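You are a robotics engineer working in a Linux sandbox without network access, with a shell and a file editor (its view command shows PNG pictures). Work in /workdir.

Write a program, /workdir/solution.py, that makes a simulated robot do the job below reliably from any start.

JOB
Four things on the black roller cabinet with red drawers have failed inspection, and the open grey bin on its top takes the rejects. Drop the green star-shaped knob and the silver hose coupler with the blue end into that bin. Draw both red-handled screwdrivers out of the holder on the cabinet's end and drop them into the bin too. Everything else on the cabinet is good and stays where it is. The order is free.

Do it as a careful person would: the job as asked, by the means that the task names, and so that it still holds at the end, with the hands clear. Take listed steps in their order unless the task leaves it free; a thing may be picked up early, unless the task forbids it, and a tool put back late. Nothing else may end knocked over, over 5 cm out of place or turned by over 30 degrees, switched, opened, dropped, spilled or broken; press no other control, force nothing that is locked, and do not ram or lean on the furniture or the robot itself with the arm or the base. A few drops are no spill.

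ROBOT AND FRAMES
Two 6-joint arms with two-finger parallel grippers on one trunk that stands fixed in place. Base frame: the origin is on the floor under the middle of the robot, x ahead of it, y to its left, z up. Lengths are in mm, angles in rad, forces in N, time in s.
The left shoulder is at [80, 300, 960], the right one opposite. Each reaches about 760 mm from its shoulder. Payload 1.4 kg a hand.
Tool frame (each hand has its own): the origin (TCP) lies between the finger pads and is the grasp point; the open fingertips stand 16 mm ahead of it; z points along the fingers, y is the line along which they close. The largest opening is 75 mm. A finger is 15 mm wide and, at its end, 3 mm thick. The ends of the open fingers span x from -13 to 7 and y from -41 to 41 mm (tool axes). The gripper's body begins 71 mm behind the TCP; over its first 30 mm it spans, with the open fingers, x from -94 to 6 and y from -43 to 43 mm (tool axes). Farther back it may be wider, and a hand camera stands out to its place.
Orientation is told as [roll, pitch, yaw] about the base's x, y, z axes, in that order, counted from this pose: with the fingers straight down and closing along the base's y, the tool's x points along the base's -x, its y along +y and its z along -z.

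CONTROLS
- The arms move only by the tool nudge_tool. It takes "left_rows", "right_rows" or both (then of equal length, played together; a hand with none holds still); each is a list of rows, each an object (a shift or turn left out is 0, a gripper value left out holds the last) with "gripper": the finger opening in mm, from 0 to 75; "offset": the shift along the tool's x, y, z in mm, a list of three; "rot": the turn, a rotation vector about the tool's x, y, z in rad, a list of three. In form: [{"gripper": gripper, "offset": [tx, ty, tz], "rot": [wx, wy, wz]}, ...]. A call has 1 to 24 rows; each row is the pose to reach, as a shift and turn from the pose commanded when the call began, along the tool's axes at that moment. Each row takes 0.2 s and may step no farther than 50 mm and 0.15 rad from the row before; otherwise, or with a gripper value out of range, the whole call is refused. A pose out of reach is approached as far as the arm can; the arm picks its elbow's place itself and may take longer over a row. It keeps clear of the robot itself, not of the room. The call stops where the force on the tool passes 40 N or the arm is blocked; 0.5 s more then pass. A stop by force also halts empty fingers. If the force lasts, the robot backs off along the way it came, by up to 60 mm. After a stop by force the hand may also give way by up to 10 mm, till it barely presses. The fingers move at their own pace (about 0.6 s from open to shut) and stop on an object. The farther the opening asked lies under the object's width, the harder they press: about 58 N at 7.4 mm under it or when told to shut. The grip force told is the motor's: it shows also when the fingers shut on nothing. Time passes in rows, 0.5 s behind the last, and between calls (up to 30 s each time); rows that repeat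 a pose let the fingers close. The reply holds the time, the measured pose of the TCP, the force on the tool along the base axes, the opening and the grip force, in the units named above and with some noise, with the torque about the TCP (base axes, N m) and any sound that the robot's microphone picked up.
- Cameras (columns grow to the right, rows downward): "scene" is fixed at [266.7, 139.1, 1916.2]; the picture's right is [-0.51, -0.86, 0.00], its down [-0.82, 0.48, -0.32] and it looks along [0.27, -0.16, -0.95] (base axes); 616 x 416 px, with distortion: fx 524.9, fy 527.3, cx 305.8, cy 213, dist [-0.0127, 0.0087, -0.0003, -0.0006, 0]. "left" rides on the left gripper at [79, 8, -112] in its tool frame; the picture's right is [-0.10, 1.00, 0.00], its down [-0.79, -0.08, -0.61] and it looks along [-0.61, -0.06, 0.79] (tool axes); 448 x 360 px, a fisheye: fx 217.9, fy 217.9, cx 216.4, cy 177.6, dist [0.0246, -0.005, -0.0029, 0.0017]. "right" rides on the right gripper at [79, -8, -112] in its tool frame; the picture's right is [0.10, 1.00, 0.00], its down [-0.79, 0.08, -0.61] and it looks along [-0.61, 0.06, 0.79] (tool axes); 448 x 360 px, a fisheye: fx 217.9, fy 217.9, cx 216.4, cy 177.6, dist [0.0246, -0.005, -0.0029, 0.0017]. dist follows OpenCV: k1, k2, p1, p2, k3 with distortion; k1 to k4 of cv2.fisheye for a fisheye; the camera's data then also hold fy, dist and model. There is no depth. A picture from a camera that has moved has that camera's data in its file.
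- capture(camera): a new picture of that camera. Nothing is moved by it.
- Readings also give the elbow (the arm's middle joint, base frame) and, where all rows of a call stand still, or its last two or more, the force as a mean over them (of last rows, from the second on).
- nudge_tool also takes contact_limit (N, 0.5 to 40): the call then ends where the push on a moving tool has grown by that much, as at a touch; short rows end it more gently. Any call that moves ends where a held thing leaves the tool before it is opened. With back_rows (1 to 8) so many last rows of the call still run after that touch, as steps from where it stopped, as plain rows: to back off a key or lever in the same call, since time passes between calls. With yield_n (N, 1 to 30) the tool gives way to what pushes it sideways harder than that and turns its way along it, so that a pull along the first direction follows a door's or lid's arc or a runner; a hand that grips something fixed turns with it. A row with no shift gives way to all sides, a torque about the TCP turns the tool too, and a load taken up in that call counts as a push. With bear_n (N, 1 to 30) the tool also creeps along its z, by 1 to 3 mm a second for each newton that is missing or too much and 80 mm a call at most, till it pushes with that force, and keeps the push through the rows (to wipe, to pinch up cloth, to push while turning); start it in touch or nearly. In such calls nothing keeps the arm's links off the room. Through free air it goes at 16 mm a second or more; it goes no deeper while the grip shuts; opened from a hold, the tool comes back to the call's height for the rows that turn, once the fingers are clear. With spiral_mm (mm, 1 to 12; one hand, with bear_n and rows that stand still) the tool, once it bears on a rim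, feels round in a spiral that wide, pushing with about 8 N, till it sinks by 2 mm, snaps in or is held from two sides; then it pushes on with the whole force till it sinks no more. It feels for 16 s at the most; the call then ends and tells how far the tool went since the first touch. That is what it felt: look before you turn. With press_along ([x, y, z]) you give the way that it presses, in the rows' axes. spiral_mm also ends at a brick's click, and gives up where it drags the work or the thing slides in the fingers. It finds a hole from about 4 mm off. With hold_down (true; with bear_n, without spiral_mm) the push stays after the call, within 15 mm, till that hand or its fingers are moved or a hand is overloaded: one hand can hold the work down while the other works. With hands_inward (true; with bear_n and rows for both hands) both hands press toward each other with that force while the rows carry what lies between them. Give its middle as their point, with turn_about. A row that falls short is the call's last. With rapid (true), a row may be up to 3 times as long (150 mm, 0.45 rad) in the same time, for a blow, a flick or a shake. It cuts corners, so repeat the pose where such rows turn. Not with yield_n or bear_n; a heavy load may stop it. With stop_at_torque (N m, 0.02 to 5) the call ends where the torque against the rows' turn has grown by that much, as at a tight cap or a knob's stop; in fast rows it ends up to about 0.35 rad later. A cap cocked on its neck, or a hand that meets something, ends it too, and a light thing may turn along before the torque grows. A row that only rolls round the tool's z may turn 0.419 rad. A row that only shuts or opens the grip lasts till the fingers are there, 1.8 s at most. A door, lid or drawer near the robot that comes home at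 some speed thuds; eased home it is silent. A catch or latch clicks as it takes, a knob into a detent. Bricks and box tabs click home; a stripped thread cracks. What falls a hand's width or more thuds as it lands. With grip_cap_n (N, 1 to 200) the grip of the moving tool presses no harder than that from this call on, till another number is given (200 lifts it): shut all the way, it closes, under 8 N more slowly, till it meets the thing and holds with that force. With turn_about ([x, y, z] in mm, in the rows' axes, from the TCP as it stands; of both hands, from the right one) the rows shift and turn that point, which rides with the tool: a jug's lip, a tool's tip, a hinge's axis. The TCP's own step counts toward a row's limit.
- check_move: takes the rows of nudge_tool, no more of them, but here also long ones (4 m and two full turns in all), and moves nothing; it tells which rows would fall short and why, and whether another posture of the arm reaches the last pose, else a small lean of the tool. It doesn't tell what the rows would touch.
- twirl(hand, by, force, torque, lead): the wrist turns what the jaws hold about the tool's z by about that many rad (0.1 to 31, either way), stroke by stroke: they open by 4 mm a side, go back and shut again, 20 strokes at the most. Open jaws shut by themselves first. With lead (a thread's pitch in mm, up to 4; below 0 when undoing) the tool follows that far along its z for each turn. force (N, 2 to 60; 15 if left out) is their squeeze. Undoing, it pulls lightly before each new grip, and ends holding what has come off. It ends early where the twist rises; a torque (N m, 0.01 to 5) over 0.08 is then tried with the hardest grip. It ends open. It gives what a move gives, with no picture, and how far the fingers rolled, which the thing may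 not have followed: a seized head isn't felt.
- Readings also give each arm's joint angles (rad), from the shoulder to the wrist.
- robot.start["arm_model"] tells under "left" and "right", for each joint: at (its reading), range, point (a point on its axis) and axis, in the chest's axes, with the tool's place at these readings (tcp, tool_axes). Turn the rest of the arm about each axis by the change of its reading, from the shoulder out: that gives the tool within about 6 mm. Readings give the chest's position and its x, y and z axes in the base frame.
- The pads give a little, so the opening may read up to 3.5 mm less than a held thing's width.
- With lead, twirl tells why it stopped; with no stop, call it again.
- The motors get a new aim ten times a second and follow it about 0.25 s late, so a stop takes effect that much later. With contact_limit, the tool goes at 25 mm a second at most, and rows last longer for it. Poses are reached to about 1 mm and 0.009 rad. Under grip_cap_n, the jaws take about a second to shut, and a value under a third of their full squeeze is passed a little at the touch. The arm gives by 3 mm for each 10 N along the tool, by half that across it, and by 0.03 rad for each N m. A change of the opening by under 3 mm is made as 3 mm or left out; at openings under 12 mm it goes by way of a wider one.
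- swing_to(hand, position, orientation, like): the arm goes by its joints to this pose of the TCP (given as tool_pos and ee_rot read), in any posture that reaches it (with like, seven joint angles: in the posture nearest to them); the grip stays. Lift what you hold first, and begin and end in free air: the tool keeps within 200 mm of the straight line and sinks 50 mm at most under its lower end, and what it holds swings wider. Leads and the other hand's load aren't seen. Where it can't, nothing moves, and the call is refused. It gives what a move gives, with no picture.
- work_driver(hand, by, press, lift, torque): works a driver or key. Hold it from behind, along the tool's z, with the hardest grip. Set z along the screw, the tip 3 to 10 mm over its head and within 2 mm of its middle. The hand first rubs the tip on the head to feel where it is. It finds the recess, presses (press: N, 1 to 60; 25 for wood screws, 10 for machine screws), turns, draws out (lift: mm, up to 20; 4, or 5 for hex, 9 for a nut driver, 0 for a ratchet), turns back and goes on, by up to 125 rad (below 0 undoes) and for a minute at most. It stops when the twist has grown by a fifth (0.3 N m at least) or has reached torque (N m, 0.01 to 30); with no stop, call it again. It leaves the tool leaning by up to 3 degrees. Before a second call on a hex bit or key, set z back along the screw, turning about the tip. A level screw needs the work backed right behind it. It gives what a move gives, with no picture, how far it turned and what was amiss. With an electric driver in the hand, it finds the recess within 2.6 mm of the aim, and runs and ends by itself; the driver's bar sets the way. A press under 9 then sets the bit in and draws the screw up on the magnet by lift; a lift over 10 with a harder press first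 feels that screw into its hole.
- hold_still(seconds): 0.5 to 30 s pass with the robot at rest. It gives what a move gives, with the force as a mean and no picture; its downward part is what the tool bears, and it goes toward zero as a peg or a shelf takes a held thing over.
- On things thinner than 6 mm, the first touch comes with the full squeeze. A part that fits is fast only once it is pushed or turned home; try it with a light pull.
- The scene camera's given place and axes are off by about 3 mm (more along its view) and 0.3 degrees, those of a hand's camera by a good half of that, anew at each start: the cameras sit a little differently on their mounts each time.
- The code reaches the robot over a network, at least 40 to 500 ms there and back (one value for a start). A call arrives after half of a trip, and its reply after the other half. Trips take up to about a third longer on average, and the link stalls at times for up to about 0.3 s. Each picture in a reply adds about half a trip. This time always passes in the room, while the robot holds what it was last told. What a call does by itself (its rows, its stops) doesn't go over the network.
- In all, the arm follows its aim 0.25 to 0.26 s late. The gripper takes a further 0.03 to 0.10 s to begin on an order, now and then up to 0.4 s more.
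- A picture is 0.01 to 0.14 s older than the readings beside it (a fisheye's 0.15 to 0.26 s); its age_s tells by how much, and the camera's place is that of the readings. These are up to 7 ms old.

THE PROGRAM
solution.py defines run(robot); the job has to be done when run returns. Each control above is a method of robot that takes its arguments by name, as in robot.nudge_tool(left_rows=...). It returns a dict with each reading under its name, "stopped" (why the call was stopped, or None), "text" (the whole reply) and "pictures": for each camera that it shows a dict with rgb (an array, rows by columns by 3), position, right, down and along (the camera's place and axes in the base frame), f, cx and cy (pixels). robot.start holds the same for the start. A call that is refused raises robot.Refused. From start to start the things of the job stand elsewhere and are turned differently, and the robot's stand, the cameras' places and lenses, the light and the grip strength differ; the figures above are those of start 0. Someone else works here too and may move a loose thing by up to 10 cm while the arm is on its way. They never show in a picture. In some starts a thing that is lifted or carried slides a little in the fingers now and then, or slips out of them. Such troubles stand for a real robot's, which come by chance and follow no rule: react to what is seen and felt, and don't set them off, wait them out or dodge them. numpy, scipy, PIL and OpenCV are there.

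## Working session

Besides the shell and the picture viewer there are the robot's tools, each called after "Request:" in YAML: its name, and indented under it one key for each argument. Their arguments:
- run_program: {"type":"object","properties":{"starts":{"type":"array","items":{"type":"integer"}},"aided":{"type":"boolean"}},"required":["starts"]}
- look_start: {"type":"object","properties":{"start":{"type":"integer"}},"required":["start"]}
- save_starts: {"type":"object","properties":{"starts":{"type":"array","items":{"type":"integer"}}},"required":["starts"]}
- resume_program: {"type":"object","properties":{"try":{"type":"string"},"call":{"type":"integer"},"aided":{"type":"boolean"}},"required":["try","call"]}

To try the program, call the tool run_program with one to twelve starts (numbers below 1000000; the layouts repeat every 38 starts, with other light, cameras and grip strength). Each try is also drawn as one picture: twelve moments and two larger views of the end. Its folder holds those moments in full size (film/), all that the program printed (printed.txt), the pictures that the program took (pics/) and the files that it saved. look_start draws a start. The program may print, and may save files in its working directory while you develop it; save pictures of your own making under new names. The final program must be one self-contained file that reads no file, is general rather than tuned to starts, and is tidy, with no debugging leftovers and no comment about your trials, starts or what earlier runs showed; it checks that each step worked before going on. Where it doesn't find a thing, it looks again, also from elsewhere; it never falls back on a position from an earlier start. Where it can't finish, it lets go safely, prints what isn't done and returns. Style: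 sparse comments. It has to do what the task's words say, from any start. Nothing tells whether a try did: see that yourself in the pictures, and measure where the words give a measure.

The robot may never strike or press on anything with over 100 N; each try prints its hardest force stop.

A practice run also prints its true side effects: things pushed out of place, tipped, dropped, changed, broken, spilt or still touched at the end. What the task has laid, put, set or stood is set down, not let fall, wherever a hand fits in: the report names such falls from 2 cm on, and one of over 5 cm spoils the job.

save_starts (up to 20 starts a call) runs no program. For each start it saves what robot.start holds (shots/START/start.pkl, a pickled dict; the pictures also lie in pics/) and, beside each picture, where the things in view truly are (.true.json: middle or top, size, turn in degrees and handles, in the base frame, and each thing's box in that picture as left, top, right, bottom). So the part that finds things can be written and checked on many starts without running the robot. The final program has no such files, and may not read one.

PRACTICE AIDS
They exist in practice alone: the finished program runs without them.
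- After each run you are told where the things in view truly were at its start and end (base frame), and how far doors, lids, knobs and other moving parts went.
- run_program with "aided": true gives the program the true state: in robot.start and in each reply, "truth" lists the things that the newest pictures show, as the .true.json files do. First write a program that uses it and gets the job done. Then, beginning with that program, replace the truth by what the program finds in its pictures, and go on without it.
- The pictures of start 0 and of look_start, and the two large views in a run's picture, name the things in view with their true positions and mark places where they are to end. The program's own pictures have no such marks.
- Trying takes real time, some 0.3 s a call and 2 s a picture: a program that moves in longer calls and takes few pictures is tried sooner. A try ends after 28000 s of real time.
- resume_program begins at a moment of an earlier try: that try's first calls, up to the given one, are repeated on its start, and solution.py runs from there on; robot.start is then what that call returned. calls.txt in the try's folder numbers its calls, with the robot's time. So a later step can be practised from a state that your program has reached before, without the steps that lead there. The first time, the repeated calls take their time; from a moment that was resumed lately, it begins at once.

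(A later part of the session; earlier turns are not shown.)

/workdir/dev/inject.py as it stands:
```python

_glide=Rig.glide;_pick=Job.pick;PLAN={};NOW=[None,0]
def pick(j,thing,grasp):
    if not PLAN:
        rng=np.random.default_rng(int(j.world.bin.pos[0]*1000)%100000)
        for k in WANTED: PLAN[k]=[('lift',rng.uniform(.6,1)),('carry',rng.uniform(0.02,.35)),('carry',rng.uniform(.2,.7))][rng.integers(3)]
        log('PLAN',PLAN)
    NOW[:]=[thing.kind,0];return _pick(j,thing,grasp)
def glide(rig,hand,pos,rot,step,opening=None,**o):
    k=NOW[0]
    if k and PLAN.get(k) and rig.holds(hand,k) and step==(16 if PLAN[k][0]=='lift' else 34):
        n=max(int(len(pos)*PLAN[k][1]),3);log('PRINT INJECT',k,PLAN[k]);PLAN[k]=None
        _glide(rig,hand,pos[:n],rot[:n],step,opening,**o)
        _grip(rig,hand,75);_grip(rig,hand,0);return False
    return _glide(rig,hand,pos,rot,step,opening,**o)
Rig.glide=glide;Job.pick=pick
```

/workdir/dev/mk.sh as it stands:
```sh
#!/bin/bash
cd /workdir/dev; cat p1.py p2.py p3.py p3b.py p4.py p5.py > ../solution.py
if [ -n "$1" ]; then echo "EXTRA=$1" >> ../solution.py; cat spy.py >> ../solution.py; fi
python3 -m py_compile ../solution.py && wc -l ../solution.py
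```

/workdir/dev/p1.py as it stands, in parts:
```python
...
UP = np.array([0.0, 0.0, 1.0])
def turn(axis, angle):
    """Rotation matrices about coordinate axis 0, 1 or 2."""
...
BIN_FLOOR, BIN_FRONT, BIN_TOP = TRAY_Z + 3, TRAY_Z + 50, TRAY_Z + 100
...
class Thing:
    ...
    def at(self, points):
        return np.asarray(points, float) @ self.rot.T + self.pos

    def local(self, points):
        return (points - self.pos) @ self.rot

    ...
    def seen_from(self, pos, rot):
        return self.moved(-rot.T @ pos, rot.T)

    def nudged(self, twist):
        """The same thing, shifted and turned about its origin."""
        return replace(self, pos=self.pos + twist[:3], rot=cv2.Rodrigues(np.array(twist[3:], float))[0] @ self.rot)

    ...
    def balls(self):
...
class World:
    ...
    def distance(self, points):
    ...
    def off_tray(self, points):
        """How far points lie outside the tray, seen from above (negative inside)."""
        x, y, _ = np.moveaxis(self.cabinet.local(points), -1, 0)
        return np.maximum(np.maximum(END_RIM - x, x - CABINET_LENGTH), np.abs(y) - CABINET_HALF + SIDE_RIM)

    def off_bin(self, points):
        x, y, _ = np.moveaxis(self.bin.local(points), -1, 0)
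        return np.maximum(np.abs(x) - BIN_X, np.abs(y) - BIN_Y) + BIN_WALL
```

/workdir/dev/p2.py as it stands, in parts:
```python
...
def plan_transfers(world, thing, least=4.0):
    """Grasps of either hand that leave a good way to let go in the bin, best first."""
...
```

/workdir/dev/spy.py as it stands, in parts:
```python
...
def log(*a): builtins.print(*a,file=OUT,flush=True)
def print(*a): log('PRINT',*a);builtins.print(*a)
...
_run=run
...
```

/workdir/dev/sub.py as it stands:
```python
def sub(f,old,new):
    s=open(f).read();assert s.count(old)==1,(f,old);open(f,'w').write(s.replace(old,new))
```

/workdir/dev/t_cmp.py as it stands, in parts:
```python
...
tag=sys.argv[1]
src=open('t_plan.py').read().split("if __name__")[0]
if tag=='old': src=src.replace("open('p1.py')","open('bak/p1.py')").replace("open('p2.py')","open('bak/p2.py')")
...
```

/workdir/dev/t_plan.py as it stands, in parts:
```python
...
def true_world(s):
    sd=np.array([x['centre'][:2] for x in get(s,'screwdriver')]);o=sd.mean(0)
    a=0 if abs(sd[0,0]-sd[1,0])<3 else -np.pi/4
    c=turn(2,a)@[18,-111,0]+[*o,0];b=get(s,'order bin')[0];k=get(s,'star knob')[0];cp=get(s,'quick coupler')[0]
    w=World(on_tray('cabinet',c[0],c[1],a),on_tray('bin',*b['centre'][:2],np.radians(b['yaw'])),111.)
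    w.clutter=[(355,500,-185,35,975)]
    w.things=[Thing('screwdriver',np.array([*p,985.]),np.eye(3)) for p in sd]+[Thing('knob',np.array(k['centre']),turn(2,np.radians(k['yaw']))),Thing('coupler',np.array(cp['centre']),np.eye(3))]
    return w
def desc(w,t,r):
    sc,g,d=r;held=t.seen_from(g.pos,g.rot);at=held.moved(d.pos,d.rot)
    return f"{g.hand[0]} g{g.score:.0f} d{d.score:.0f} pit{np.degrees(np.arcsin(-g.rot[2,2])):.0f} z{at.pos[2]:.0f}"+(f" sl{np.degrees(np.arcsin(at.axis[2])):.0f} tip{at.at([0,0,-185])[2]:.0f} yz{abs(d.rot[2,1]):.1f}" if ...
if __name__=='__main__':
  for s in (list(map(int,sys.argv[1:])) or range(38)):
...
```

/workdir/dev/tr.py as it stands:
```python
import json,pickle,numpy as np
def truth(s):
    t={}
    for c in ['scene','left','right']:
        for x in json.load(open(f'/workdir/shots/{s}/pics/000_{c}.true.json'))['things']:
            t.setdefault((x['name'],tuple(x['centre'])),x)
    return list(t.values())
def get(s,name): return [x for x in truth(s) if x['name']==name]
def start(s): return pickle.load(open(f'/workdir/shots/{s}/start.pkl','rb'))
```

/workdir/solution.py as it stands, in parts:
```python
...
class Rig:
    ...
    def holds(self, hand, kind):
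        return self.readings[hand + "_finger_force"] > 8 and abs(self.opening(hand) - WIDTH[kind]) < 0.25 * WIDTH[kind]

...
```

```bash
cd /workdir/dev && cat > t_lie.py <<'E'
import sys,numpy as np
exec(open('t_plan.py').read().split("if __name__")[0])
w=true_world(12);k=w.things[2];w.things=[k]
for least in (4,0,-4): r=plan_transfers(w,k,least);print('knob12',least,r and desc(w,k,r[0]),w.cabinet.local(k.pos).round(),w.bin.local(k.pos).round())
kind=sys.argv[1];rng=np.random.default_rng(1);res=[]
while len(res)<70:
    w=true_world(int(rng.integers(38)));w.things=[];w.bin_level=BIN_FLOOR+31
    p=w.cabinet.at([rng.uniform(26,350),rng.uniform(-204,204),0]);yaw=rng.uniform(0,7)
    if kind=='coupler': t=Thing('coupler',p+917*UP,turn(2,yaw)@turn(1,np.pi/2))
    elif kind=='edge': t=Thing('knob',p+925*UP,turn(2,yaw)@turn(1,np.pi/2)@turn(2,np.pi/7))
    elif kind=='knob': t=Thing('knob',p+910*UP,turn(2,yaw))
    elif kind=='up': t=Thing('coupler',p+932*UP,turn(2,yaw))
    else: t=Thing('screwdriver',p+915.5*UP,turn(2,yaw)@turn(1,np.pi/2))
    b=t.balls();gap=(replace(w,floor_slack=30,bin_level=BIN_FLOOR).distance(b[:,:3])-b[:,3]).min()
    if gap<-2 or w.off_bin(t.pos)<0: continue
    w.things=[t];out=None
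    for least in (4,0,-4):
        r=plan_transfers(w,t,least)
        if r: out=(least,round(r[0][1].score),t.seen_from(r[0][1].pos,r[0][1].rot).width);break
    res.append(out)
    if out is None or out[0]<4: print(out,'gap',round(gap),'cab',w.cabinet.local(t.pos)[:2].round(),'bin',w.bin.local(t.pos)[:2].round(),'xy',t.pos[:2].round())
print(kind,'none',sum(r is None for r in res),'endwise',sum(r is not None and r[2] in(64,20) for r in res),'of',len(res))
E
python3 t_lie.py coupler > /tmp/a.txt & python3 t_lie.py knob > /tmp/b.txt; wait; cat /tmp/a.txt; tail -n +4 /tmp/b.txt
```

```text
knob12 4 [] [ 55.  27. 910.] [-143.   66.  910.]
knob12 0 l g-22 d-30 pit60 z992 [ 55.  27. 910.] [-143.   66.  910.]
knob12 -4 l g-16 d-30 pit60 z992 [ 55.  27. 910.] [-143.   66.  910.]
(0, -34, 34.0) gap 28 cab [110. 139.] bin [ 161. -177.] xy [652. 186.]
(0, -40, 34.0) gap 26 cab [ 286. -126.] bin [132. -83.] xy [ 554. -160.]
None gap 18 cab [305. 154.] bin [ -34. -195.] xy [801.  59.]
None gap 9 cab [233. 124.] bin [   8. -158.] xy [694.  54.]
None gap 15 cab [294. 157.] bin [ -68. -234.] xy [795.  70.]
None gap 28 cab [216. 139.] bin [-169.  -31.] xy [691.   6.]
None gap 17 cab [323.  77.] bin [-128.  -99.] xy [760.  -8.]
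None gap -1 cab [346. 105.] bin [-113.  -88.] xy [725. -74.]
None gap 19 cab [305.  95.] bin [-133.   61.] xy [723. -88.]
None gap 10 cab [338. 103.] bin [125.  56.] xy [682. -35.]
(0, -33, 64.0) gap 5 cab [56. 54.] bin [-191.  -16.] xy [448. 130.]
None gap 3 cab [243.  79.] bin [ -24. -152.] xy [704.  50.]
(-4, -41, 64.0) gap 5 cab [290. -14.] bin [-120.  -37.] xy [ 609. -109.]
(-4, -32, 34.0) gap -2 cab [  56. -118.] bin [-199.  206.] xy [ 375. -214.]
None gap 20 cab [261. 150.] bin [ 38. 169.] xy [697.  88.]
None gap 21 cab [208. 151.] bin [ -5. 188.] xy [766.  91.]
None gap 14 cab [338. 107.] bin [126.  60.] xy [685. -32.]
None gap 17 cab [287. -93.] bin [ 105. -139.] xy [ 656. -139.]
None gap 15 cab [286. 158.] bin [ -45. -192.] xy [755.  41.]
(-4, -38, 34.0) gap 2 cab [ 58. -50.] bin [-188.  -46.] xy [446. -16.]
None gap 28 cab [120. 115.] bin [168. -93.] xy [642.  92.]
None gap 5 cab [201. 158.] bin [ 35. 149.] xy [730. 136.]
None gap 13 cab [329. 164.] bin [160. 117.] xy [825.  50.]
None gap 28 cab [320. 104.] bin [-136. -124.] xy [776.  13.]
None gap 2 cab [307. 169.] bin [-207.   56.] xy [777. -37.]
None gap 7 cab [ 249. -115.] bin [-46. 150.] xy [ 618. -160.]
(0, -37, 34.0) gap 2 cab [ 139. -170.] bin [142.  52.] xy [454. -52.]
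None gap -1 cab [208. 166.] bin [-103.  107.] xy [705. 101.]
(0, -33, 34.0) gap 14 cab [ 272. -139.] bin [-57. 161.] xy [ 500. -195.]
None gap 22 cab [214. 128.] bin [  57. -168.] xy [718. 106.]
coupler none 22 endwise 17 of 70
(0, -43, 52.0) gap 29 cab [110. 139.] bin [ 161. -177.] xy [652. 186.]
(0, -33, 52.0) gap 22 cab [ 286. -126.] bin [132. -83.] xy [ 554. -160.]
None gap 21 cab [305. 154.] bin [ -34. -195.] xy [801.  59.]
None gap 13 cab [233. 124.] bin [   8. -158.] xy [694.  54.]
None gap 17 cab [294. 157.] bin [ -68. -234.] xy [795.  70.]
None gap 29 cab [216. 139.] bin [-169.  -31.] xy [691.   6.]
None gap 18 cab [323.  77.] bin [-128.  -99.] xy [760.  -8.]
None gap 4 cab [346. 105.] bin [-113.  -88.] xy [725. -74.]
None gap 25 cab [305.  95.] bin [-133.   61.] xy [723. -88.]
None gap 15 cab [338. 103.] bin [125.  56.] xy [682. -35.]
None gap 7 cab [243.  79.] bin [ -24. -152.] xy [704.  50.]
(-4, -38, 52.0) gap 10 cab [290. -14.] bin [-120.  -37.] xy [ 609. -109.]
None gap 24 cab [261. 150.] bin [ 38. 169.] xy [697.  88.]
None gap 24 cab [208. 151.] bin [ -5. 188.] xy [766.  91.]
None gap 16 cab [338. 107.] bin [126.  60.] xy [685. -32.]
(-4, -39, 52.0) gap 9 cab [287. -93.] bin [ 105. -139.] xy [ 656. -139.]
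None gap 16 cab [286. 158.] bin [ -45. -192.] xy [755.  41.]
None gap 29 cab [120. 115.] bin [168. -93.] xy [642.  92.]
None gap 4 cab [201. 158.] bin [ 35. 149.] xy [730. 136.]
None gap 11 cab [329. 164.] bin [160. 117.] xy [825.  50.]
None gap 29 cab [320. 104.] bin [-136. -124.] xy [776.  13.]
(0, -25, 52.0) gap 29 cab [123.  55.] bin [-139.   69.] xy [567.  12.]
None gap 5 cab [307. 169.] bin [-207.   56.] xy [777. -37.]
None gap 5 cab [ 249. -115.] bin [-46. 150.] xy [ 618. -160.]
(0, -33, 52.0) gap 4 cab [ 139. -170.] bin [142.  52.] xy [454. -52.]
None gap 24 cab [214. 128.] bin [  57. -168.] xy [718. 106.]
knob none 20 endwise 0 of 70
```

```bash
cd /workdir/dev && cat > t_mv.py <<'E'
import sys,numpy as np
exec(open('t_plan.py').read().split("if __name__")[0])
i=int(sys.argv[1]);rng=np.random.default_rng(2);res=[]
while len(res)<120:
    s=int(rng.integers(38));w=true_world(s);w.things=w.things[2:];w.bin_level=BIN_FLOOR+31
    t=w.things[i];a=rng.uniform(0,7);t=t.nudged(np.r_[rng.uniform(30,100)*np.array([np.cos(a),np.sin(a)]),0,0,0,0])
    w.things=[] if i==0 else [w.things[0]]
    b=t.balls();gap=(replace(w,floor_slack=30,bin_level=BIN_FLOOR).distance(b[:,:3])-b[:,3]).min()
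    if gap<3 or w.off_bin(t.pos)<0 or w.off_tray(t.pos)>0: continue
    w.things=[t];out=None
    for least in (4,0,-4):
        r=plan_transfers(w,t,least)
        if r: out=(least,round(r[0][1].score));break
    res.append(out)
    if out is None or out[0]<4: print(s,out,'gap',round(gap),'cab',w.cabinet.local(t.pos)[:2].round(),'bin',w.bin.local(t.pos)[:2].round(),'xy',t.pos[:2].round())
print(t.kind,'none',sum(r is None for r in res),'of',len(res))
E
python3 t_mv.py 0 > /tmp/a.txt & python3 t_mv.py 1 > /tmp/b.txt; wait; cat /tmp/a.txt /tmp/b.txt
```

```text
8 None gap 29 cab [131. 116.] bin [ 140. -154.] xy [651. 156.]
8 (-4, -30) gap 23 cab [138.  65.] bin [ 132. -103.] xy [620. 115.]
5 (0, -32) gap 6 cab [  70. -169.] bin [ -16. -244.] xy [371. -38.]
8 None gap 23 cab [151. 104.] bin [ 120. -142.] xy [656. 133.]
21 (0, -32) gap 11 cab [101.  82.] bin [-103. -141.] xy [570.  47.]
knob none 2 of 120
coupler none 0 of 120
```

```bash
cd /workdir/dev && python3 - <<'E'
import pickle,glob
s=pickle.load(open(sorted(glob.glob('../shots/*/start.pkl'))[0],'rb'))
for j in s['arm_model']['left']['joints'] if 'joints' in s['arm_model']['left'] else s['arm_model']['left'].items(): print(j)
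E
sed 's/^i=int/JOINT_ROOM=0.0;i=int/' t_mv.py > /tmp/t_mv2.py; cp /tmp/t_mv2.py t_mv2.py; python3 t_mv2.py 0
```

```text
('at', [-0.00559, 0.46478, 0.0, 1.62804, 1.04894, 1.57725, -0.00384])
('range', [[-2.58309, 3.01942], [-1.53589, 2.05949], [0.0, 0.0], [0.03491, 3.05433], [-1.53589, 1.53589], [0.03491, 3.10669], [-2.05949, 2.05949]])
('point', [[60.0, 300.0, -40.9], [80.0, 300.1, 0.0], [80.0, 300.1, 0.0], [198.3, 300.8, 236.0], [440.6, 302.1, 165.9], [480.1, 302.4, 91.8], [440.6, 302.4, 56.6]])
('axis', [[0.0, 0.0, -1.0], [-0.0056, 1.0, 0.0], [0.0, 0.0, 0.0], [-0.0056, 1.0, 0.0], [-0.0056, 1.0, 0.0], [1.0, 0.0056, -0.0001], [0.0001, -0.0064, 1.0]])
('slides', [False, False, False, False, False, False, False])
('tcp', [396.6, 303.1, -74.4])
('tool_axes', [[-1.0, -0.0018, 0.0001], [-0.0018, 1.0, 0.0064], [-0.0001, 0.0064, -1.0]])
8 None gap 29 cab [131. 116.] bin [ 140. -154.] xy [651. 156.]
8 (-4, -30) gap 23 cab [138.  65.] bin [ 132. -103.] xy [620. 115.]
5 (0, -31) gap 6 cab [  70. -169.] bin [ -16. -244.] xy [371. -38.]
8 None gap 23 cab [151. 104.] bin [ 120. -142.] xy [656. 133.]
21 (0, -32) gap 11 cab [101.  82.] bin [-103. -141.] xy [570.  47.]
knob none 2 of 120
```

```bash
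cd /workdir/dev && python3 - <<'E'
from sub import sub
sub('inject.py',"""        n=max(int(len(pos)*PLAN[k][1]),3);log('PRINT INJECT',k,PLAN[k]);PLAN[k]=None
""","""        n=max(int(len(pos)*PLAN[k][1]),3);log('PRINT INJECT',k,PLAN[k])
        if len(pos)==1: a=rig.aim[hand][0];pos=a+PLAN[k][1]*(pos-a)
        PLAN[k]=None
""")
sub('inject.py',"""        log('PLAN',PLAN)""","""        PLAN['screwdriver']=None
        log('PLAN',PLAN)""")
E
./mk.sh 0 && cat inject.py >> ../solution.py
```

```text
1424 ../solution.py
```

Request:
run_program:
  starts: [18,10,13,37,5,12]
  aided: true

```text
start 18: the program crashed; ended at 140 s after 64 calls; force stops 0; side effects: coupler is still touched; picture: runs/014_start18/film.png
truly, at the start (base frame, mm): quick coupler middle [448.0, -63.0, 932.0], turned -135.0 degrees; order bin middle [620.0, 52.0, 950.0], turned -143.0 degrees; star knob middle [415.0, 16.0, 910.0], turned 23.0 degrees; screwdriver middle [494.0, 210.0, 910.0], turned 153.0 degrees; screwdriver middle [519.0, 235.0, 910.0], turned 153.0 degrees; impact socket middle [445.0, -71.0, 813.0], turned 45.0 degrees; impact socket middle [410.0, -35.0, 813.0], turned 45.0 degrees; top cabinet drawer middle [639.0, -203.0, 810.0], slid to 0.0 (shut 0.0, open 360.0); bearing flange middle [672.0, -269.0, 930.0], turned 45.0 degrees; fifth cabinet drawer middle [639.0, -202.0, 730.0], slid to 0.0 (shut 0.0, open 360.0); fourth cabinet drawer middle [639.0, -202.0, 650.0], slid to 0.0 (shut 0.0, open 360.0); shop rag middle [722.0, -191.0, 912.0], its own corners [[806.0, -219.0, 901.0], [750.0, -136.0, 901.0], [639.0, -220.0, 936.0], [728.0, -143.0, 906.0]], 44% lying open; push rod middle [754.0, -331.0, 904.0], turned 60.0 degrees
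truly, at the end (base frame, mm): quick coupler middle [446.0, -62.0, 932.0], turned -134.0 degrees; order bin middle [621.0, 52.0, 950.0], turned -143.0 degrees; star knob middle [415.0, 16.0, 910.0], turned 23.0 degrees; screwdriver middle [635.0, 46.0, 916.0], turned -82.0 degrees; screwdriver middle [598.0, 38.0, 916.0], turned -72.0 degrees; top cabinet drawer middle [639.0, -203.0, 810.0], slid to 0.0 (shut 0.0, open 360.0); shop rag middle [722.0, -191.0, 912.0], its own corners [[806.0, -219.0, 901.0], [750.0, -136.0, 901.0], [639.0, -220.0, 936.0], [728.0, -143.0, 906.0]], 44% lying open; bearing flange middle [672.0, -269.0, 930.0], turned 45.0 degrees; fifth cabinet drawer middle [639.0, -202.0, 730.0], slid to 0.0 (shut 0.0, open 360.0); fourth cabinet drawer middle [639.0, -202.0, 650.0], slid to 0.0 (shut 0.0, open 360.0); wrench socket middle [813.0, -231.0, 973.0], turned to -0.0 degrees (shut 0.0, open 360.0); push rod middle [754.0, -331.0, 904.0], turned 60.0 degrees
truly, parts that move: top cabinet drawer slides from 0 (shut) to 360 (open) mm: 0 at the start, 0 to 0 on the way, 0 at the end; fifth cabinet drawer slides from 0 (shut) to 360 (open) mm: 0 at the start, 0 to 0 on the way, 0 at the end; fourth cabinet drawer slides from 0 (shut) to 360 (open) mm: 0 at the start, 0 to 0 on the way, 0 at the end; wrench socket turns from 0 (shut) to 360 (open) degrees: -0 at the start, -0 to -0 on the way, -0 at the end
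Traceback (most recent call last):
  File "solution.py", line 1423, in run
    try: _run(spy)
         ~~~~^^^^^
  File "solution.py", line 1357, in run
    job.work()
    ~~~~~~~~^^
  File "solution.py", line 1336, in work
    held = self.pick(thing, grasp)
  File "solution.py", line 1433, in pick
    NOW[:]=[thing.kind,0];return _pick(j,thing,grasp)
                                 ~~~~~^^^^^^^^^^^^^^^
  File "solution.py", line 1266, in pick
    lifted = rig.line(hand, pos + grasp.exit, grasp.rot, 16)
  File "solution.py", line 1417, in line
    p0=rig.reading(hand)[0];lag0=p0-rig.aim[hand][0];r=_line(rig,hand,pos,rot,step,**o)
                                                       ~~~~~^^^^^^^^^^^^^^^^^^^^^^^^^^^
  File "solution.py", line 1100, in line
    return self.glide(hand, pos[None], rot[None], step, **options)
           ~~~~~~~~~~^^^^^^^^^^^^^^^^^^^^^^^^^^^^^^^^^^^^^^^^^^^^^
  File "solution.py", line 1436, in glide
    if k and PLAN.get(k) and rig.holds(hand,k) and step==(16 if PLAN[k][0]=='lift' else 34):
                             ~~~~~~~~~^^^^^^^^
  File "solution.py", line 1013, in holds
    return self.readings[hand + "_finger_force"] > 8 and abs(self.opening(hand) - held.width) < 0.25 * held.width
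                                                                                  ^^^^^^^^^^
AttributeError: 'str' object has no attribute 'width'

start 10: the program crashed; ended at 161 s after 67 calls; force stops 0; side effects: coupler is still touched; picture: runs/014_start10/film.png
truly, at the start (base frame, mm): quick coupler middle [381.0, -105.0, 932.0], turned 30.0 degrees; order bin middle [549.0, -4.0, 950.0], turned -37.0 degrees; star knob middle [372.0, 24.0, 910.0], turned -148.0 degrees; screwdriver middle [424.0, 210.0, 910.0], turned 153.0 degrees; screwdriver middle [448.0, 235.0, 910.0], turned 153.0 degrees; top cabinet drawer middle [568.0, -203.0, 810.0], slid to 0.0 (shut 0.0, open 360.0); bearing flange middle [601.0, -269.0, 930.0], turned 45.0 degrees; fifth cabinet drawer middle [568.0, -202.0, 730.0], slid to 0.0 (shut 0.0, open 360.0); shop rag middle [652.0, -191.0, 912.0], its own corners [[736.0, -219.0, 901.0], [679.0, -136.0, 901.0], [569.0, -220.0, 936.0], [657.0, -143.0, 906.0]], 44% lying open; fourth cabinet drawer middle [568.0, -202.0, 650.0], slid to 0.0 (shut 0.0, open 360.0); push rod middle [684.0, -331.0, 904.0], turned 60.0 degrees; third cabinet drawer middle [561.0, -210.0, 546.0], slid to 0.0 (shut 0.0, open 360.0); wrench battery pack middle [712.0, -469.0, 969.0], turned 145.0 degrees
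truly, at the end (base frame, mm): quick coupler middle [382.0, -106.0, 932.0], turned 30.0 degrees; order bin middle [552.0, -4.0, 950.0], turned -36.0 degrees; star knob middle [372.0, 24.0, 910.0], turned -148.0 degrees; screwdriver middle [563.0, 3.0, 916.0], turned 83.0 degrees; screwdriver middle [563.0, 7.0, 941.0], turned 87.0 degrees; top cabinet drawer middle [568.0, -203.0, 810.0], slid to 0.0 (shut 0.0, open 360.0); bearing flange middle [601.0, -269.0, 930.0], turned 45.0 degrees; shop rag middle [652.0, -191.0, 912.0], its own corners [[736.0, -219.0, 901.0], [679.0, -136.0, 901.0], [569.0, -220.0, 936.0], [657.0, -143.0, 906.0]], 44% lying open; fifth cabinet drawer middle [568.0, -202.0, 730.0], slid to 0.0 (shut 0.0, open 360.0); fourth cabinet drawer middle [568.0, -202.0, 650.0], slid to 0.0 (shut 0.0, open 360.0); push rod middle [684.0, -331.0, 904.0], turned 60.0 degrees; wrench socket middle [742.0, -231.0, 973.0], turned to -0.0 degrees (shut 0.0, open 360.0); wrench trigger middle [767.0, -327.0, 971.0], slid to -0.0 (shut 0.0, open 6.0); third cabinet drawer middle [561.0, -210.0, 546.0], slid to 0.0 (shut 0.0, open 360.0)
truly, parts that move: top cabinet drawer slides from 0 (shut) to 360 (open) mm: 0 at the start, 0 to 0 on the way, 0 at the end; fifth cabinet drawer slides from 0 (shut) to 360 (open) mm: 0 at the start, 0 to 0 on the way, 0 at the end; fourth cabinet drawer slides from 0 (shut) to 360 (open) mm: 0 at the start, 0 to 0 on the way, 0 at the end; third cabinet drawer slides from 0 (shut) to 360 (open) mm: 0 at the start, 0 to 0 on the way, 0 at the end; wrench socket turns from 0 (shut) to 360 (open) degrees: -0 at the start, -0 to -0 on the way, -0 at the end; wrench trigger slides from 0 (shut) to 6 (open) mm: -0 at the start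, -0 to -0 on the way, -0 at the end; wrench direction slider slides from 0 (shut) to 16 (open) mm: 0 at the start, 0 to 0 on the way, 0 at the end
Traceback (most recent call last):
  File "solution.py", line 1423, in run
    try: _run(spy)
         ~~~~^^^^^
  File "solution.py", line 1357, in run
    job.work()
    ~~~~~~~~^^
  File "solution.py", line 1336, in work
    held = self.pick(thing, grasp)
  File "solution.py", line 1433, in pick
    NOW[:]=[thing.kind,0];return _pick(j,thing,grasp)
                                 ~~~~~^^^^^^^^^^^^^^^
  File "solution.py", line 1266, in pick
    lifted = rig.line(hand, pos + grasp.exit, grasp.rot, 16)
  File "solution.py", line 1417, in line
    p0=rig.reading(hand)[0];lag0=p0-rig.aim[hand][0];r=_line(rig,hand,pos,rot,step,**o)
                                                       ~~~~~^^^^^^^^^^^^^^^^^^^^^^^^^^^
  File "solution.py", line 1100, in line
    return self.glide(hand, pos[None], rot[None], step, **options)
           ~~~~~~~~~~^^^^^^^^^^^^^^^^^^^^^^^^^^^^^^^^^^^^^^^^^^^^^
  File "solution.py", line 1436, in glide
    if k and PLAN.get(k) and rig.holds(hand,k) and step==(16 if PLAN[k][0]=='lift' else 34):
                             ~~~~~~~~~^^^^^^^^
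  File "solution.py", line 1013, in holds
    return self.readings[hand + "_finger_force"] > 8 and abs(self.opening(hand) - held.width) < 0.25 * held.width
                                                                                  ^^^^^^^^^^
AttributeError: 'str' object has no attribute 'width'

start 13: the program crashed; ended at 176 s after 67 calls; force stops 0; side effects: coupler is still touched; picture: runs/014_start13/film.png
truly, at the start (base frame, mm): quick coupler middle [361.0, -152.0, 932.0], turned 75.0 degrees; order bin middle [595.0, -13.0, 950.0], turned -140.0 degrees; star knob middle [359.0, -29.0, 910.0], turned -7.0 degrees; screwdriver middle [424.0, 139.0, 910.0], turned 153.0 degrees; screwdriver middle [448.0, 164.0, 910.0], turned 153.0 degrees; impact socket middle [410.0, -177.0, 813.0], turned 45.0 degrees; impact socket middle [375.0, -141.0, 813.0], turned 45.0 degrees; impact socket middle [339.0, -106.0, 813.0], turned 45.0 degrees; top cabinet drawer middle [568.0, -274.0, 810.0], slid to 0.0 (shut 0.0, open 360.0); bearing flange middle [601.0, -339.0, 930.0], turned 45.0 degrees; fifth cabinet drawer middle [568.0, -273.0, 730.0], slid to 0.0 (shut 0.0, open 360.0); fourth cabinet drawer middle [568.0, -273.0, 650.0], slid to 0.0 (shut 0.0, open 360.0); shop rag middle [652.0, -262.0, 912.0], its own corners [[736.0, -290.0, 901.0], [679.0, -206.0, 901.0], [569.0, -291.0, 936.0], [657.0, -214.0, 906.0]], 44% lying open; push rod middle [684.0, -402.0, 904.0], turned 60.0 degrees; third cabinet drawer middle [561.0, -281.0, 546.0], slid to 0.0 (shut 0.0, open 360.0)
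truly, at the end (base frame, mm): quick coupler middle [361.0, -150.0, 932.0], turned 75.0 degrees; order bin middle [595.0, -12.0, 950.0], turned -140.0 degrees; star knob middle [359.0, -29.0, 910.0], turned -7.0 degrees; screwdriver middle [600.0, -4.0, 916.0], turned 120.0 degrees; screwdriver middle [621.0, 8.0, 916.0], turned -64.0 degrees; top cabinet drawer middle [568.0, -274.0, 810.0], slid to 0.0 (shut 0.0, open 360.0); bearing flange middle [601.0, -339.0, 930.0], turned 45.0 degrees; shop rag middle [652.0, -262.0, 912.0], its own corners [[736.0, -290.0, 901.0], [679.0, -206.0, 901.0], [569.0, -291.0, 936.0], [657.0, -214.0, 906.0]], 44% lying open; fifth cabinet drawer middle [568.0, -273.0, 730.0], slid to 0.0 (shut 0.0, open 360.0); fourth cabinet drawer middle [568.0, -273.0, 650.0], slid to 0.0 (shut 0.0, open 360.0); push rod middle [684.0, -402.0, 904.0], turned 60.0 degrees; wrench socket middle [742.0, -301.0, 973.0], turned to -0.0 degrees (shut 0.0, open 360.0)
truly, parts that move: top cabinet drawer slides from 0 (shut) to 360 (open) mm: 0 at the start, 0 to 0 on the way, 0 at the end; fifth cabinet drawer slides from 0 (shut) to 360 (open) mm: 0 at the start, 0 to 0 on the way, 0 at the end; fourth cabinet drawer slides from 0 (shut) to 360 (open) mm: 0 at the start, 0 to 0 on the way, 0 at the end; third cabinet drawer slides from 0 (shut) to 360 (open) mm: 0 at the start, 0 to 0 on the way, 0 at the end; wrench socket turns from 0 (shut) to 360 (open) degrees: -0 at the start, -0 to -0 on the way, -0 at the end; wrench trigger slides from 0 (shut) to 6 (open) mm: -0 at the start, -0 to -0 on the way, -0 at the end; wrench direction slider slides from 0 (shut) to 16 (open) mm: 0 at the start, 0 to 0 on the way, 0 at the end
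Traceback (most recent call last):
  File "solution.py", line 1423, in run
    try: _run(spy)
         ~~~~^^^^^
  File "solution.py", line 1357, in run
    job.work()
    ~~~~~~~~^^
  File "solution.py", line 1336, in work
    held = self.pick(thing, grasp)
  File "solution.py", line 1433, in pick
    NOW[:]=[thing.kind,0];return _pick(j,thing,grasp)
                                 ~~~~~^^^^^^^^^^^^^^^
  File "solution.py", line 1266, in pick
    lifted = rig.line(hand, pos + grasp.exit, grasp.rot, 16)
  File "solution.py", line 1417, in line
    p0=rig.reading(hand)[0];lag0=p0-rig.aim[hand][0];r=_line(rig,hand,pos,rot,step,**o)
                                                       ~~~~~^^^^^^^^^^^^^^^^^^^^^^^^^^^
  File "solution.py", line 1100, in line
    return self.glide(hand, pos[None], rot[None], step, **options)
           ~~~~~~~~~~^^^^^^^^^^^^^^^^^^^^^^^^^^^^^^^^^^^^^^^^^^^^^
  File "solution.py", line 1436, in glide
    if k and PLAN.get(k) and rig.holds(hand,k) and step==(16 if PLAN[k][0]=='lift' else 34):
                             ~~~~~~~~~^^^^^^^^
  File "solution.py", line 1013, in holds
    return self.readings[hand + "_finger_force"] > 8 and abs(self.opening(hand) - held.width) < 0.25 * held.width
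                                                                                  ^^^^^^^^^^
AttributeError: 'str' object has no attribute 'width'

start 37: the program crashed; ended at 165 s after 67 calls; force stops 0; side effects: coupler is still touched; picture: runs/014_start37/film.png
truly, at the start (base frame, mm): quick coupler middle [387.0, -38.0, 932.0], turned -27.0 degrees; order bin middle [565.0, 28.0, 950.0], turned 146.0 degrees; star knob middle [383.0, 65.0, 910.0], turned 158.0 degrees; screwdriver middle [459.0, 245.0, 910.0], turned 153.0 degrees; screwdriver middle [484.0, 270.0, 910.0], turned 153.0 degrees; impact socket middle [445.0, -71.0, 813.0], turned 45.0 degrees; impact socket middle [410.0, -35.0, 813.0], turned 45.0 degrees; impact socket middle [375.0, 0.0, 813.0], turned 45.0 degrees; top cabinet drawer middle [603.0, -168.0, 810.0], slid to 0.0 (shut 0.0, open 360.0); bearing flange middle [636.0, -233.0, 930.0], turned 45.0 degrees; fifth cabinet drawer middle [604.0, -167.0, 730.0], slid to 0.0 (shut 0.0, open 360.0); fourth cabinet drawer middle [604.0, -167.0, 650.0], slid to 0.0 (shut 0.0, open 360.0); shop rag middle [687.0, -156.0, 912.0], its own corners [[771.0, -184.0, 901.0], [715.0, -100.0, 901.0], [604.0, -185.0, 936.0], [693.0, -108.0, 906.0]], 44% lying open; push rod middle [719.0, -296.0, 904.0], turned 60.0 degrees
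truly, at the end (base frame, mm): quick coupler middle [387.0, -37.0, 932.0], turned -26.0 degrees; order bin middle [566.0, 28.0, 950.0], turned 146.0 degrees; star knob middle [383.0, 65.0, 910.0], turned 158.0 degrees; screwdriver middle [569.0, 31.0, 916.0], turned 42.0 degrees; screwdriver middle [588.0, 22.0, 921.0], turned 77.0 degrees; top cabinet drawer middle [603.0, -168.0, 810.0], slid to 0.0 (shut 0.0, open 360.0); bearing flange middle [636.0, -233.0, 930.0], turned 45.0 degrees; shop rag middle [687.0, -156.0, 912.0], its own corners [[771.0, -184.0, 901.0], [715.0, -100.0, 901.0], [604.0, -185.0, 936.0], [693.0, -108.0, 906.0]], 44% lying open; fifth cabinet drawer middle [604.0, -167.0, 730.0], slid to 0.0 (shut 0.0, open 360.0); fourth cabinet drawer middle [604.0, -167.0, 650.0], slid to 0.0 (shut 0.0, open 360.0); push rod middle [719.0, -296.0, 904.0], turned 60.0 degrees; wrench socket middle [778.0, -195.0, 973.0], turned to -0.0 degrees (shut 0.0, open 360.0)
truly, parts that move: top cabinet drawer slides from 0 (shut) to 360 (open) mm: 0 at the start, 0 to 0 on the way, 0 at the end; fifth cabinet drawer slides from 0 (shut) to 360 (open) mm: 0 at the start, 0 to 0 on the way, 0 at the end; fourth cabinet drawer slides from 0 (shut) to 360 (open) mm: 0 at the start, 0 to 0 on the way, 0 at the end; wrench socket turns from 0 (shut) to 360 (open) degrees: -0 at the start, -0 to -0 on the way, -0 at the end; wrench trigger slides from 0 (shut) to 6 (open) mm: -0 at the start, -0 to -0 on the way, -0 at the end; wrench direction slider slides from 0 (shut) to 16 (open) mm: 0 at the start, 0 to 0 on the way, 0 at the end
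Traceback (most recent call last):
  File "solution.py", line 1423, in run
    try: _run(spy)
         ~~~~^^^^^
  File "solution.py", line 1357, in run
    job.work()
    ~~~~~~~~^^
  File "solution.py", line 1336, in work
    held = self.pick(thing, grasp)
  File "solution.py", line 1433, in pick
    NOW[:]=[thing.kind,0];return _pick(j,thing,grasp)
                                 ~~~~~^^^^^^^^^^^^^^^
  File "solution.py", line 1266, in pick
    lifted = rig.line(hand, pos + grasp.exit, grasp.rot, 16)
  File "solution.py", line 1417, in line
    p0=rig.reading(hand)[0];lag0=p0-rig.aim[hand][0];r=_line(rig,hand,pos,rot,step,**o)
                                                       ~~~~~^^^^^^^^^^^^^^^^^^^^^^^^^^^
  File "solution.py", line 1100, in line
    return self.glide(hand, pos[None], rot[None], step, **options)
           ~~~~~~~~~~^^^^^^^^^^^^^^^^^^^^^^^^^^^^^^^^^^^^^^^^^^^^^
  File "solution.py", line 1436, in glide
    if k and PLAN.get(k) and rig.holds(hand,k) and step==(16 if PLAN[k][0]=='lift' else 34):
                             ~~~~~~~~~^^^^^^^^
  File "solution.py", line 1013, in holds
    return self.readings[hand + "_finger_force"] > 8 and abs(self.opening(hand) - held.width) < 0.25 * held.width
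                                                                                  ^^^^^^^^^^
AttributeError: 'str' object has no attribute 'width'

start 5: the program crashed; ended at 177 s after 69 calls; force stops 0; side effects: coupler is still touched; picture: runs/014_start5/film.png
truly, at the start (base frame, mm): quick coupler middle [455.0, -130.0, 932.0], turned 74.0 degrees; order bin middle [615.0, -24.0, 950.0], turned -83.0 degrees; star knob middle [380.0, -9.0, 910.0], turned 50.0 degrees; screwdriver middle [494.0, 210.0, 910.0], turned 153.0 degrees; screwdriver middle [519.0, 235.0, 910.0], turned 153.0 degrees; impact socket middle [445.0, -71.0, 813.0], turned 45.0 degrees; impact socket middle [410.0, -35.0, 813.0], turned 45.0 degrees; top cabinet drawer middle [639.0, -203.0, 810.0], slid to 0.0 (shut 0.0, open 360.0); bearing flange middle [672.0, -269.0, 930.0], turned 45.0 degrees; fifth cabinet drawer middle [639.0, -202.0, 730.0], slid to 0.0 (shut 0.0, open 360.0); fourth cabinet drawer middle [639.0, -202.0, 650.0], slid to 0.0 (shut 0.0, open 360.0); shop rag middle [722.0, -191.0, 912.0], its own corners [[806.0, -219.0, 901.0], [750.0, -136.0, 901.0], [639.0, -220.0, 936.0], [728.0, -143.0, 906.0]], 44% lying open
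truly, at the end (base frame, mm): quick coupler middle [455.0, -130.0, 932.0], turned 74.0 degrees; order bin middle [616.0, -25.0, 950.0], turned -83.0 degrees; star knob middle [380.0, -9.0, 910.0], turned 50.0 degrees; screwdriver middle [606.0, -9.0, 916.0], turned 33.0 degrees; screwdriver middle [630.0, -32.0, 917.0], turned 36.0 degrees; top cabinet drawer middle [639.0, -203.0, 810.0], slid to 0.0 (shut 0.0, open 360.0); bearing flange middle [672.0, -269.0, 930.0], turned 45.0 degrees; shop rag middle [722.0, -191.0, 912.0], its own corners [[806.0, -219.0, 901.0], [750.0, -136.0, 901.0], [639.0, -220.0, 936.0], [728.0, -143.0, 906.0]], 44% lying open; fifth cabinet drawer middle [639.0, -202.0, 730.0], slid to 0.0 (shut 0.0, open 360.0); fourth cabinet drawer middle [639.0, -202.0, 650.0], slid to 0.0 (shut 0.0, open 360.0); push rod middle [754.0, -331.0, 904.0], turned 60.0 degrees; wrench socket middle [813.0, -231.0, 973.0], turned to -0.0 degrees (shut 0.0, open 360.0); wrench trigger middle [838.0, -327.0, 971.0], slid to -0.0 (shut 0.0, open 6.0); third cabinet drawer middle [631.0, -210.0, 546.0], slid to 0.0 (shut 0.0, open 360.0)
truly, parts that move: top cabinet drawer slides from 0 (shut) to 360 (open) mm: 0 at the start, 0 to 0 on the way, 0 at the end; fifth cabinet drawer slides from 0 (shut) to 360 (open) mm: 0 at the start, 0 to 0 on the way, 0 at the end; fourth cabinet drawer slides from 0 (shut) to 360 (open) mm: 0 at the start, 0 to 0 on the way, 0 at the end; wrench socket turns from 0 (shut) to 360 (open) degrees: -0 at the start, -0 to -0 on the way, -0 at the end; wrench trigger slides from 0 (shut) to 6 (open) mm: -0 at the start, -0 to -0 on the way, -0 at the end; wrench direction slider slides from 0 (shut) to 16 (open) mm: 0 at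 the start, 0 to 0 on the way, 0 at the end; third cabinet drawer slides from 0 (shut) to 360 (open) mm: 0 at the start, 0 to 0 on the way, 0 at the end
Traceback (most recent call last):
  File "solution.py", line 1423, in run
    try: _run(spy)
         ~~~~^^^^^
  File "solution.py", line 1357, in run
    job.work()
    ~~~~~~~~^^
  File "solution.py", line 1336, in work
    held = self.pick(thing, grasp)
  File "solution.py", line 1433, in pick
    NOW[:]=[thing.kind,0];return _pick(j,thing,grasp)
                                 ~~~~~^^^^^^^^^^^^^^^
  File "solution.py", line 1266, in pick
    lifted = rig.line(hand, pos + grasp.exit, grasp.rot, 16)
  File "solution.py", line 1417, in line
    p0=rig.reading(hand)[0];lag0=p0-rig.aim[hand][0];r=_line(rig,hand,pos,rot,step,**o)
                                                       ~~~~~^^^^^^^^^^^^^^^^^^^^^^^^^^^
  File "solution.py", line 1100, in line
    return self.glide(hand, pos[None], rot[None], step, **options)
           ~~~~~~~~~~^^^^^^^^^^^^^^^^^^^^^^^^^^^^^^^^^^^^^^^^^^^^^
  File "solution.py", line 1436, in glide
    if k and PLAN.get(k) and rig.holds(hand,k) and step==(16 if PLAN[k][0]=='lift' else 34):
                             ~~~~~~~~~^^^^^^^^
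  File "solution.py", line 1013, in holds
    return self.readings[hand + "_finger_force"] > 8 and abs(self.opening(hand) - held.width) < 0.25 * held.width
                                                                                  ^^^^^^^^^^
AttributeError: 'str' object has no attribute 'width'

start 12: the program crashed; ended at 146 s after 62 calls; force stops 0; side effects: coupler is still touched; picture: runs/014_start12/film.png
truly, at the start (base frame, mm): quick coupler middle [431.0, -28.0, 932.0], turned 78.0 degrees; order bin middle [629.0, 21.0, 950.0], turned -28.0 degrees; star knob middle [534.0, 146.0, 910.0], turned 62.0 degrees; screwdriver middle [530.0, 245.0, 910.0], turned 153.0 degrees; screwdriver middle [554.0, 270.0, 910.0], turned 153.0 degrees; impact socket middle [481.0, -35.0, 813.0], turned 45.0 degrees; impact socket middle [445.0, 0.0, 813.0], turned 45.0 degrees; top cabinet drawer middle [674.0, -168.0, 810.0], slid to 0.0 (shut 0.0, open 360.0); bearing flange middle [707.0, -233.0, 930.0], turned 45.0 degrees; fifth cabinet drawer middle [674.0, -167.0, 730.0], slid to 0.0 (shut 0.0, open 360.0); fourth cabinet drawer middle [674.0, -167.0, 650.0], slid to 0.0 (shut 0.0, open 360.0); shop rag middle [758.0, -156.0, 912.0], its own corners [[842.0, -184.0, 901.0], [785.0, -100.0, 901.0], [675.0, -185.0, 936.0], [763.0, -108.0, 906.0]], 44% lying open; push rod middle [790.0, -296.0, 904.0], turned 60.0 degrees; wrench battery pack middle [818.0, -433.0, 969.0], turned 145.0 degrees
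truly, at the end (base frame, mm): quick coupler middle [431.0, -28.0, 932.0], turned 78.0 degrees; order bin middle [628.0, 22.0, 950.0], turned -28.0 degrees; star knob middle [534.0, 146.0, 910.0], turned 62.0 degrees; screwdriver middle [651.0, 13.0, 916.0], turned -100.0 degrees; screwdriver middle [622.0, 5.0, 919.0], turned -84.0 degrees; top cabinet drawer middle [674.0, -168.0, 810.0], slid to 0.0 (shut 0.0, open 360.0); bearing flange middle [707.0, -233.0, 930.0], turned 45.0 degrees; shop rag middle [758.0, -156.0, 912.0], its own corners [[842.0, -184.0, 901.0], [785.0, -100.0, 901.0], [675.0, -185.0, 936.0], [763.0, -108.0, 906.0]], 44% lying open; fifth cabinet drawer middle [674.0, -167.0, 730.0], slid to 0.0 (shut 0.0, open 360.0); fourth cabinet drawer middle [674.0, -167.0, 650.0], slid to 0.0 (shut 0.0, open 360.0); push rod middle [790.0, -296.0, 904.0], turned 60.0 degrees
truly, parts that move: top cabinet drawer slides from 0 (shut) to 360 (open) mm: 0 at the start, 0 to 0 on the way, 0 at the end; fifth cabinet drawer slides from 0 (shut) to 360 (open) mm: 0 at the start, 0 to 0 on the way, 0 at the end; fourth cabinet drawer slides from 0 (shut) to 360 (open) mm: 0 at the start, 0 to 0 on the way, 0 at the end; wrench socket turns from 0 (shut) to 360 (open) degrees: -0 at the start, -0 to -0 on the way, -0 at the end; wrench trigger slides from 0 (shut) to 6 (open) mm: -0 at the start, -0 to -0 on the way, -0 at the end
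Traceback (most recent call last):
  File "solution.py", line 1423, in run
    try: _run(spy)
         ~~~~^^^^^
  File "solution.py", line 1357, in run
    job.work()
    ~~~~~~~~^^
  File "solution.py", line 1336, in work
    held = self.pick(thing, grasp)
  File "solution.py", line 1433, in pick
    NOW[:]=[thing.kind,0];return _pick(j,thing,grasp)
                                 ~~~~~^^^^^^^^^^^^^^^
  File "solution.py", line 1266, in pick
    lifted = rig.line(hand, pos + grasp.exit, grasp.rot, 16)
  File "solution.py", line 1417, in line
    p0=rig.reading(hand)[0];lag0=p0-rig.aim[hand][0];r=_line(rig,hand,pos,rot,step,**o)
                                                       ~~~~~^^^^^^^^^^^^^^^^^^^^^^^^^^^
  File "solution.py", line 1100, in line
    return self.glide(hand, pos[None], rot[None], step, **options)
           ~~~~~~~~~~^^^^^^^^^^^^^^^^^^^^^^^^^^^^^^^^^^^^^^^^^^^^^
  File "solution.py", line 1436, in glide
    if k and PLAN.get(k) and rig.holds(hand,k) and step==(16 if PLAN[k][0]=='lift' else 34):
                             ~~~~~~~~~^^^^^^^^
  File "solution.py", line 1013, in holds
    return self.readings[hand + "_finger_force"] > 8 and abs(self.opening(hand) - held.width) < 0.25 * held.width
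                                                                                  ^^^^^^^^^^
AttributeError: 'str' object has no attribute 'width'
```

```bash
cd /workdir/dev && python3 - <<'E'
from sub import sub
sub('inject.py',"rig.holds(hand,k) and","rig.holds(hand,NOW[1]) and")
sub('inject.py',"NOW[:]=[thing.kind,0]","NOW[:]=[thing.kind,thing.seen_from(grasp.pos,grasp.rot)]")
sub('spy.py',"""    try: _run(spy)
""","""    try: _run(spy)
    except Exception:
        import traceback;log('PRINT CRASH',traceback.format_exc());builtins.print('CRASH, see trace')
""")
E
./mk.sh 0 && cat inject.py >> ../solution.py
```

```text
1426 ../solution.py
```

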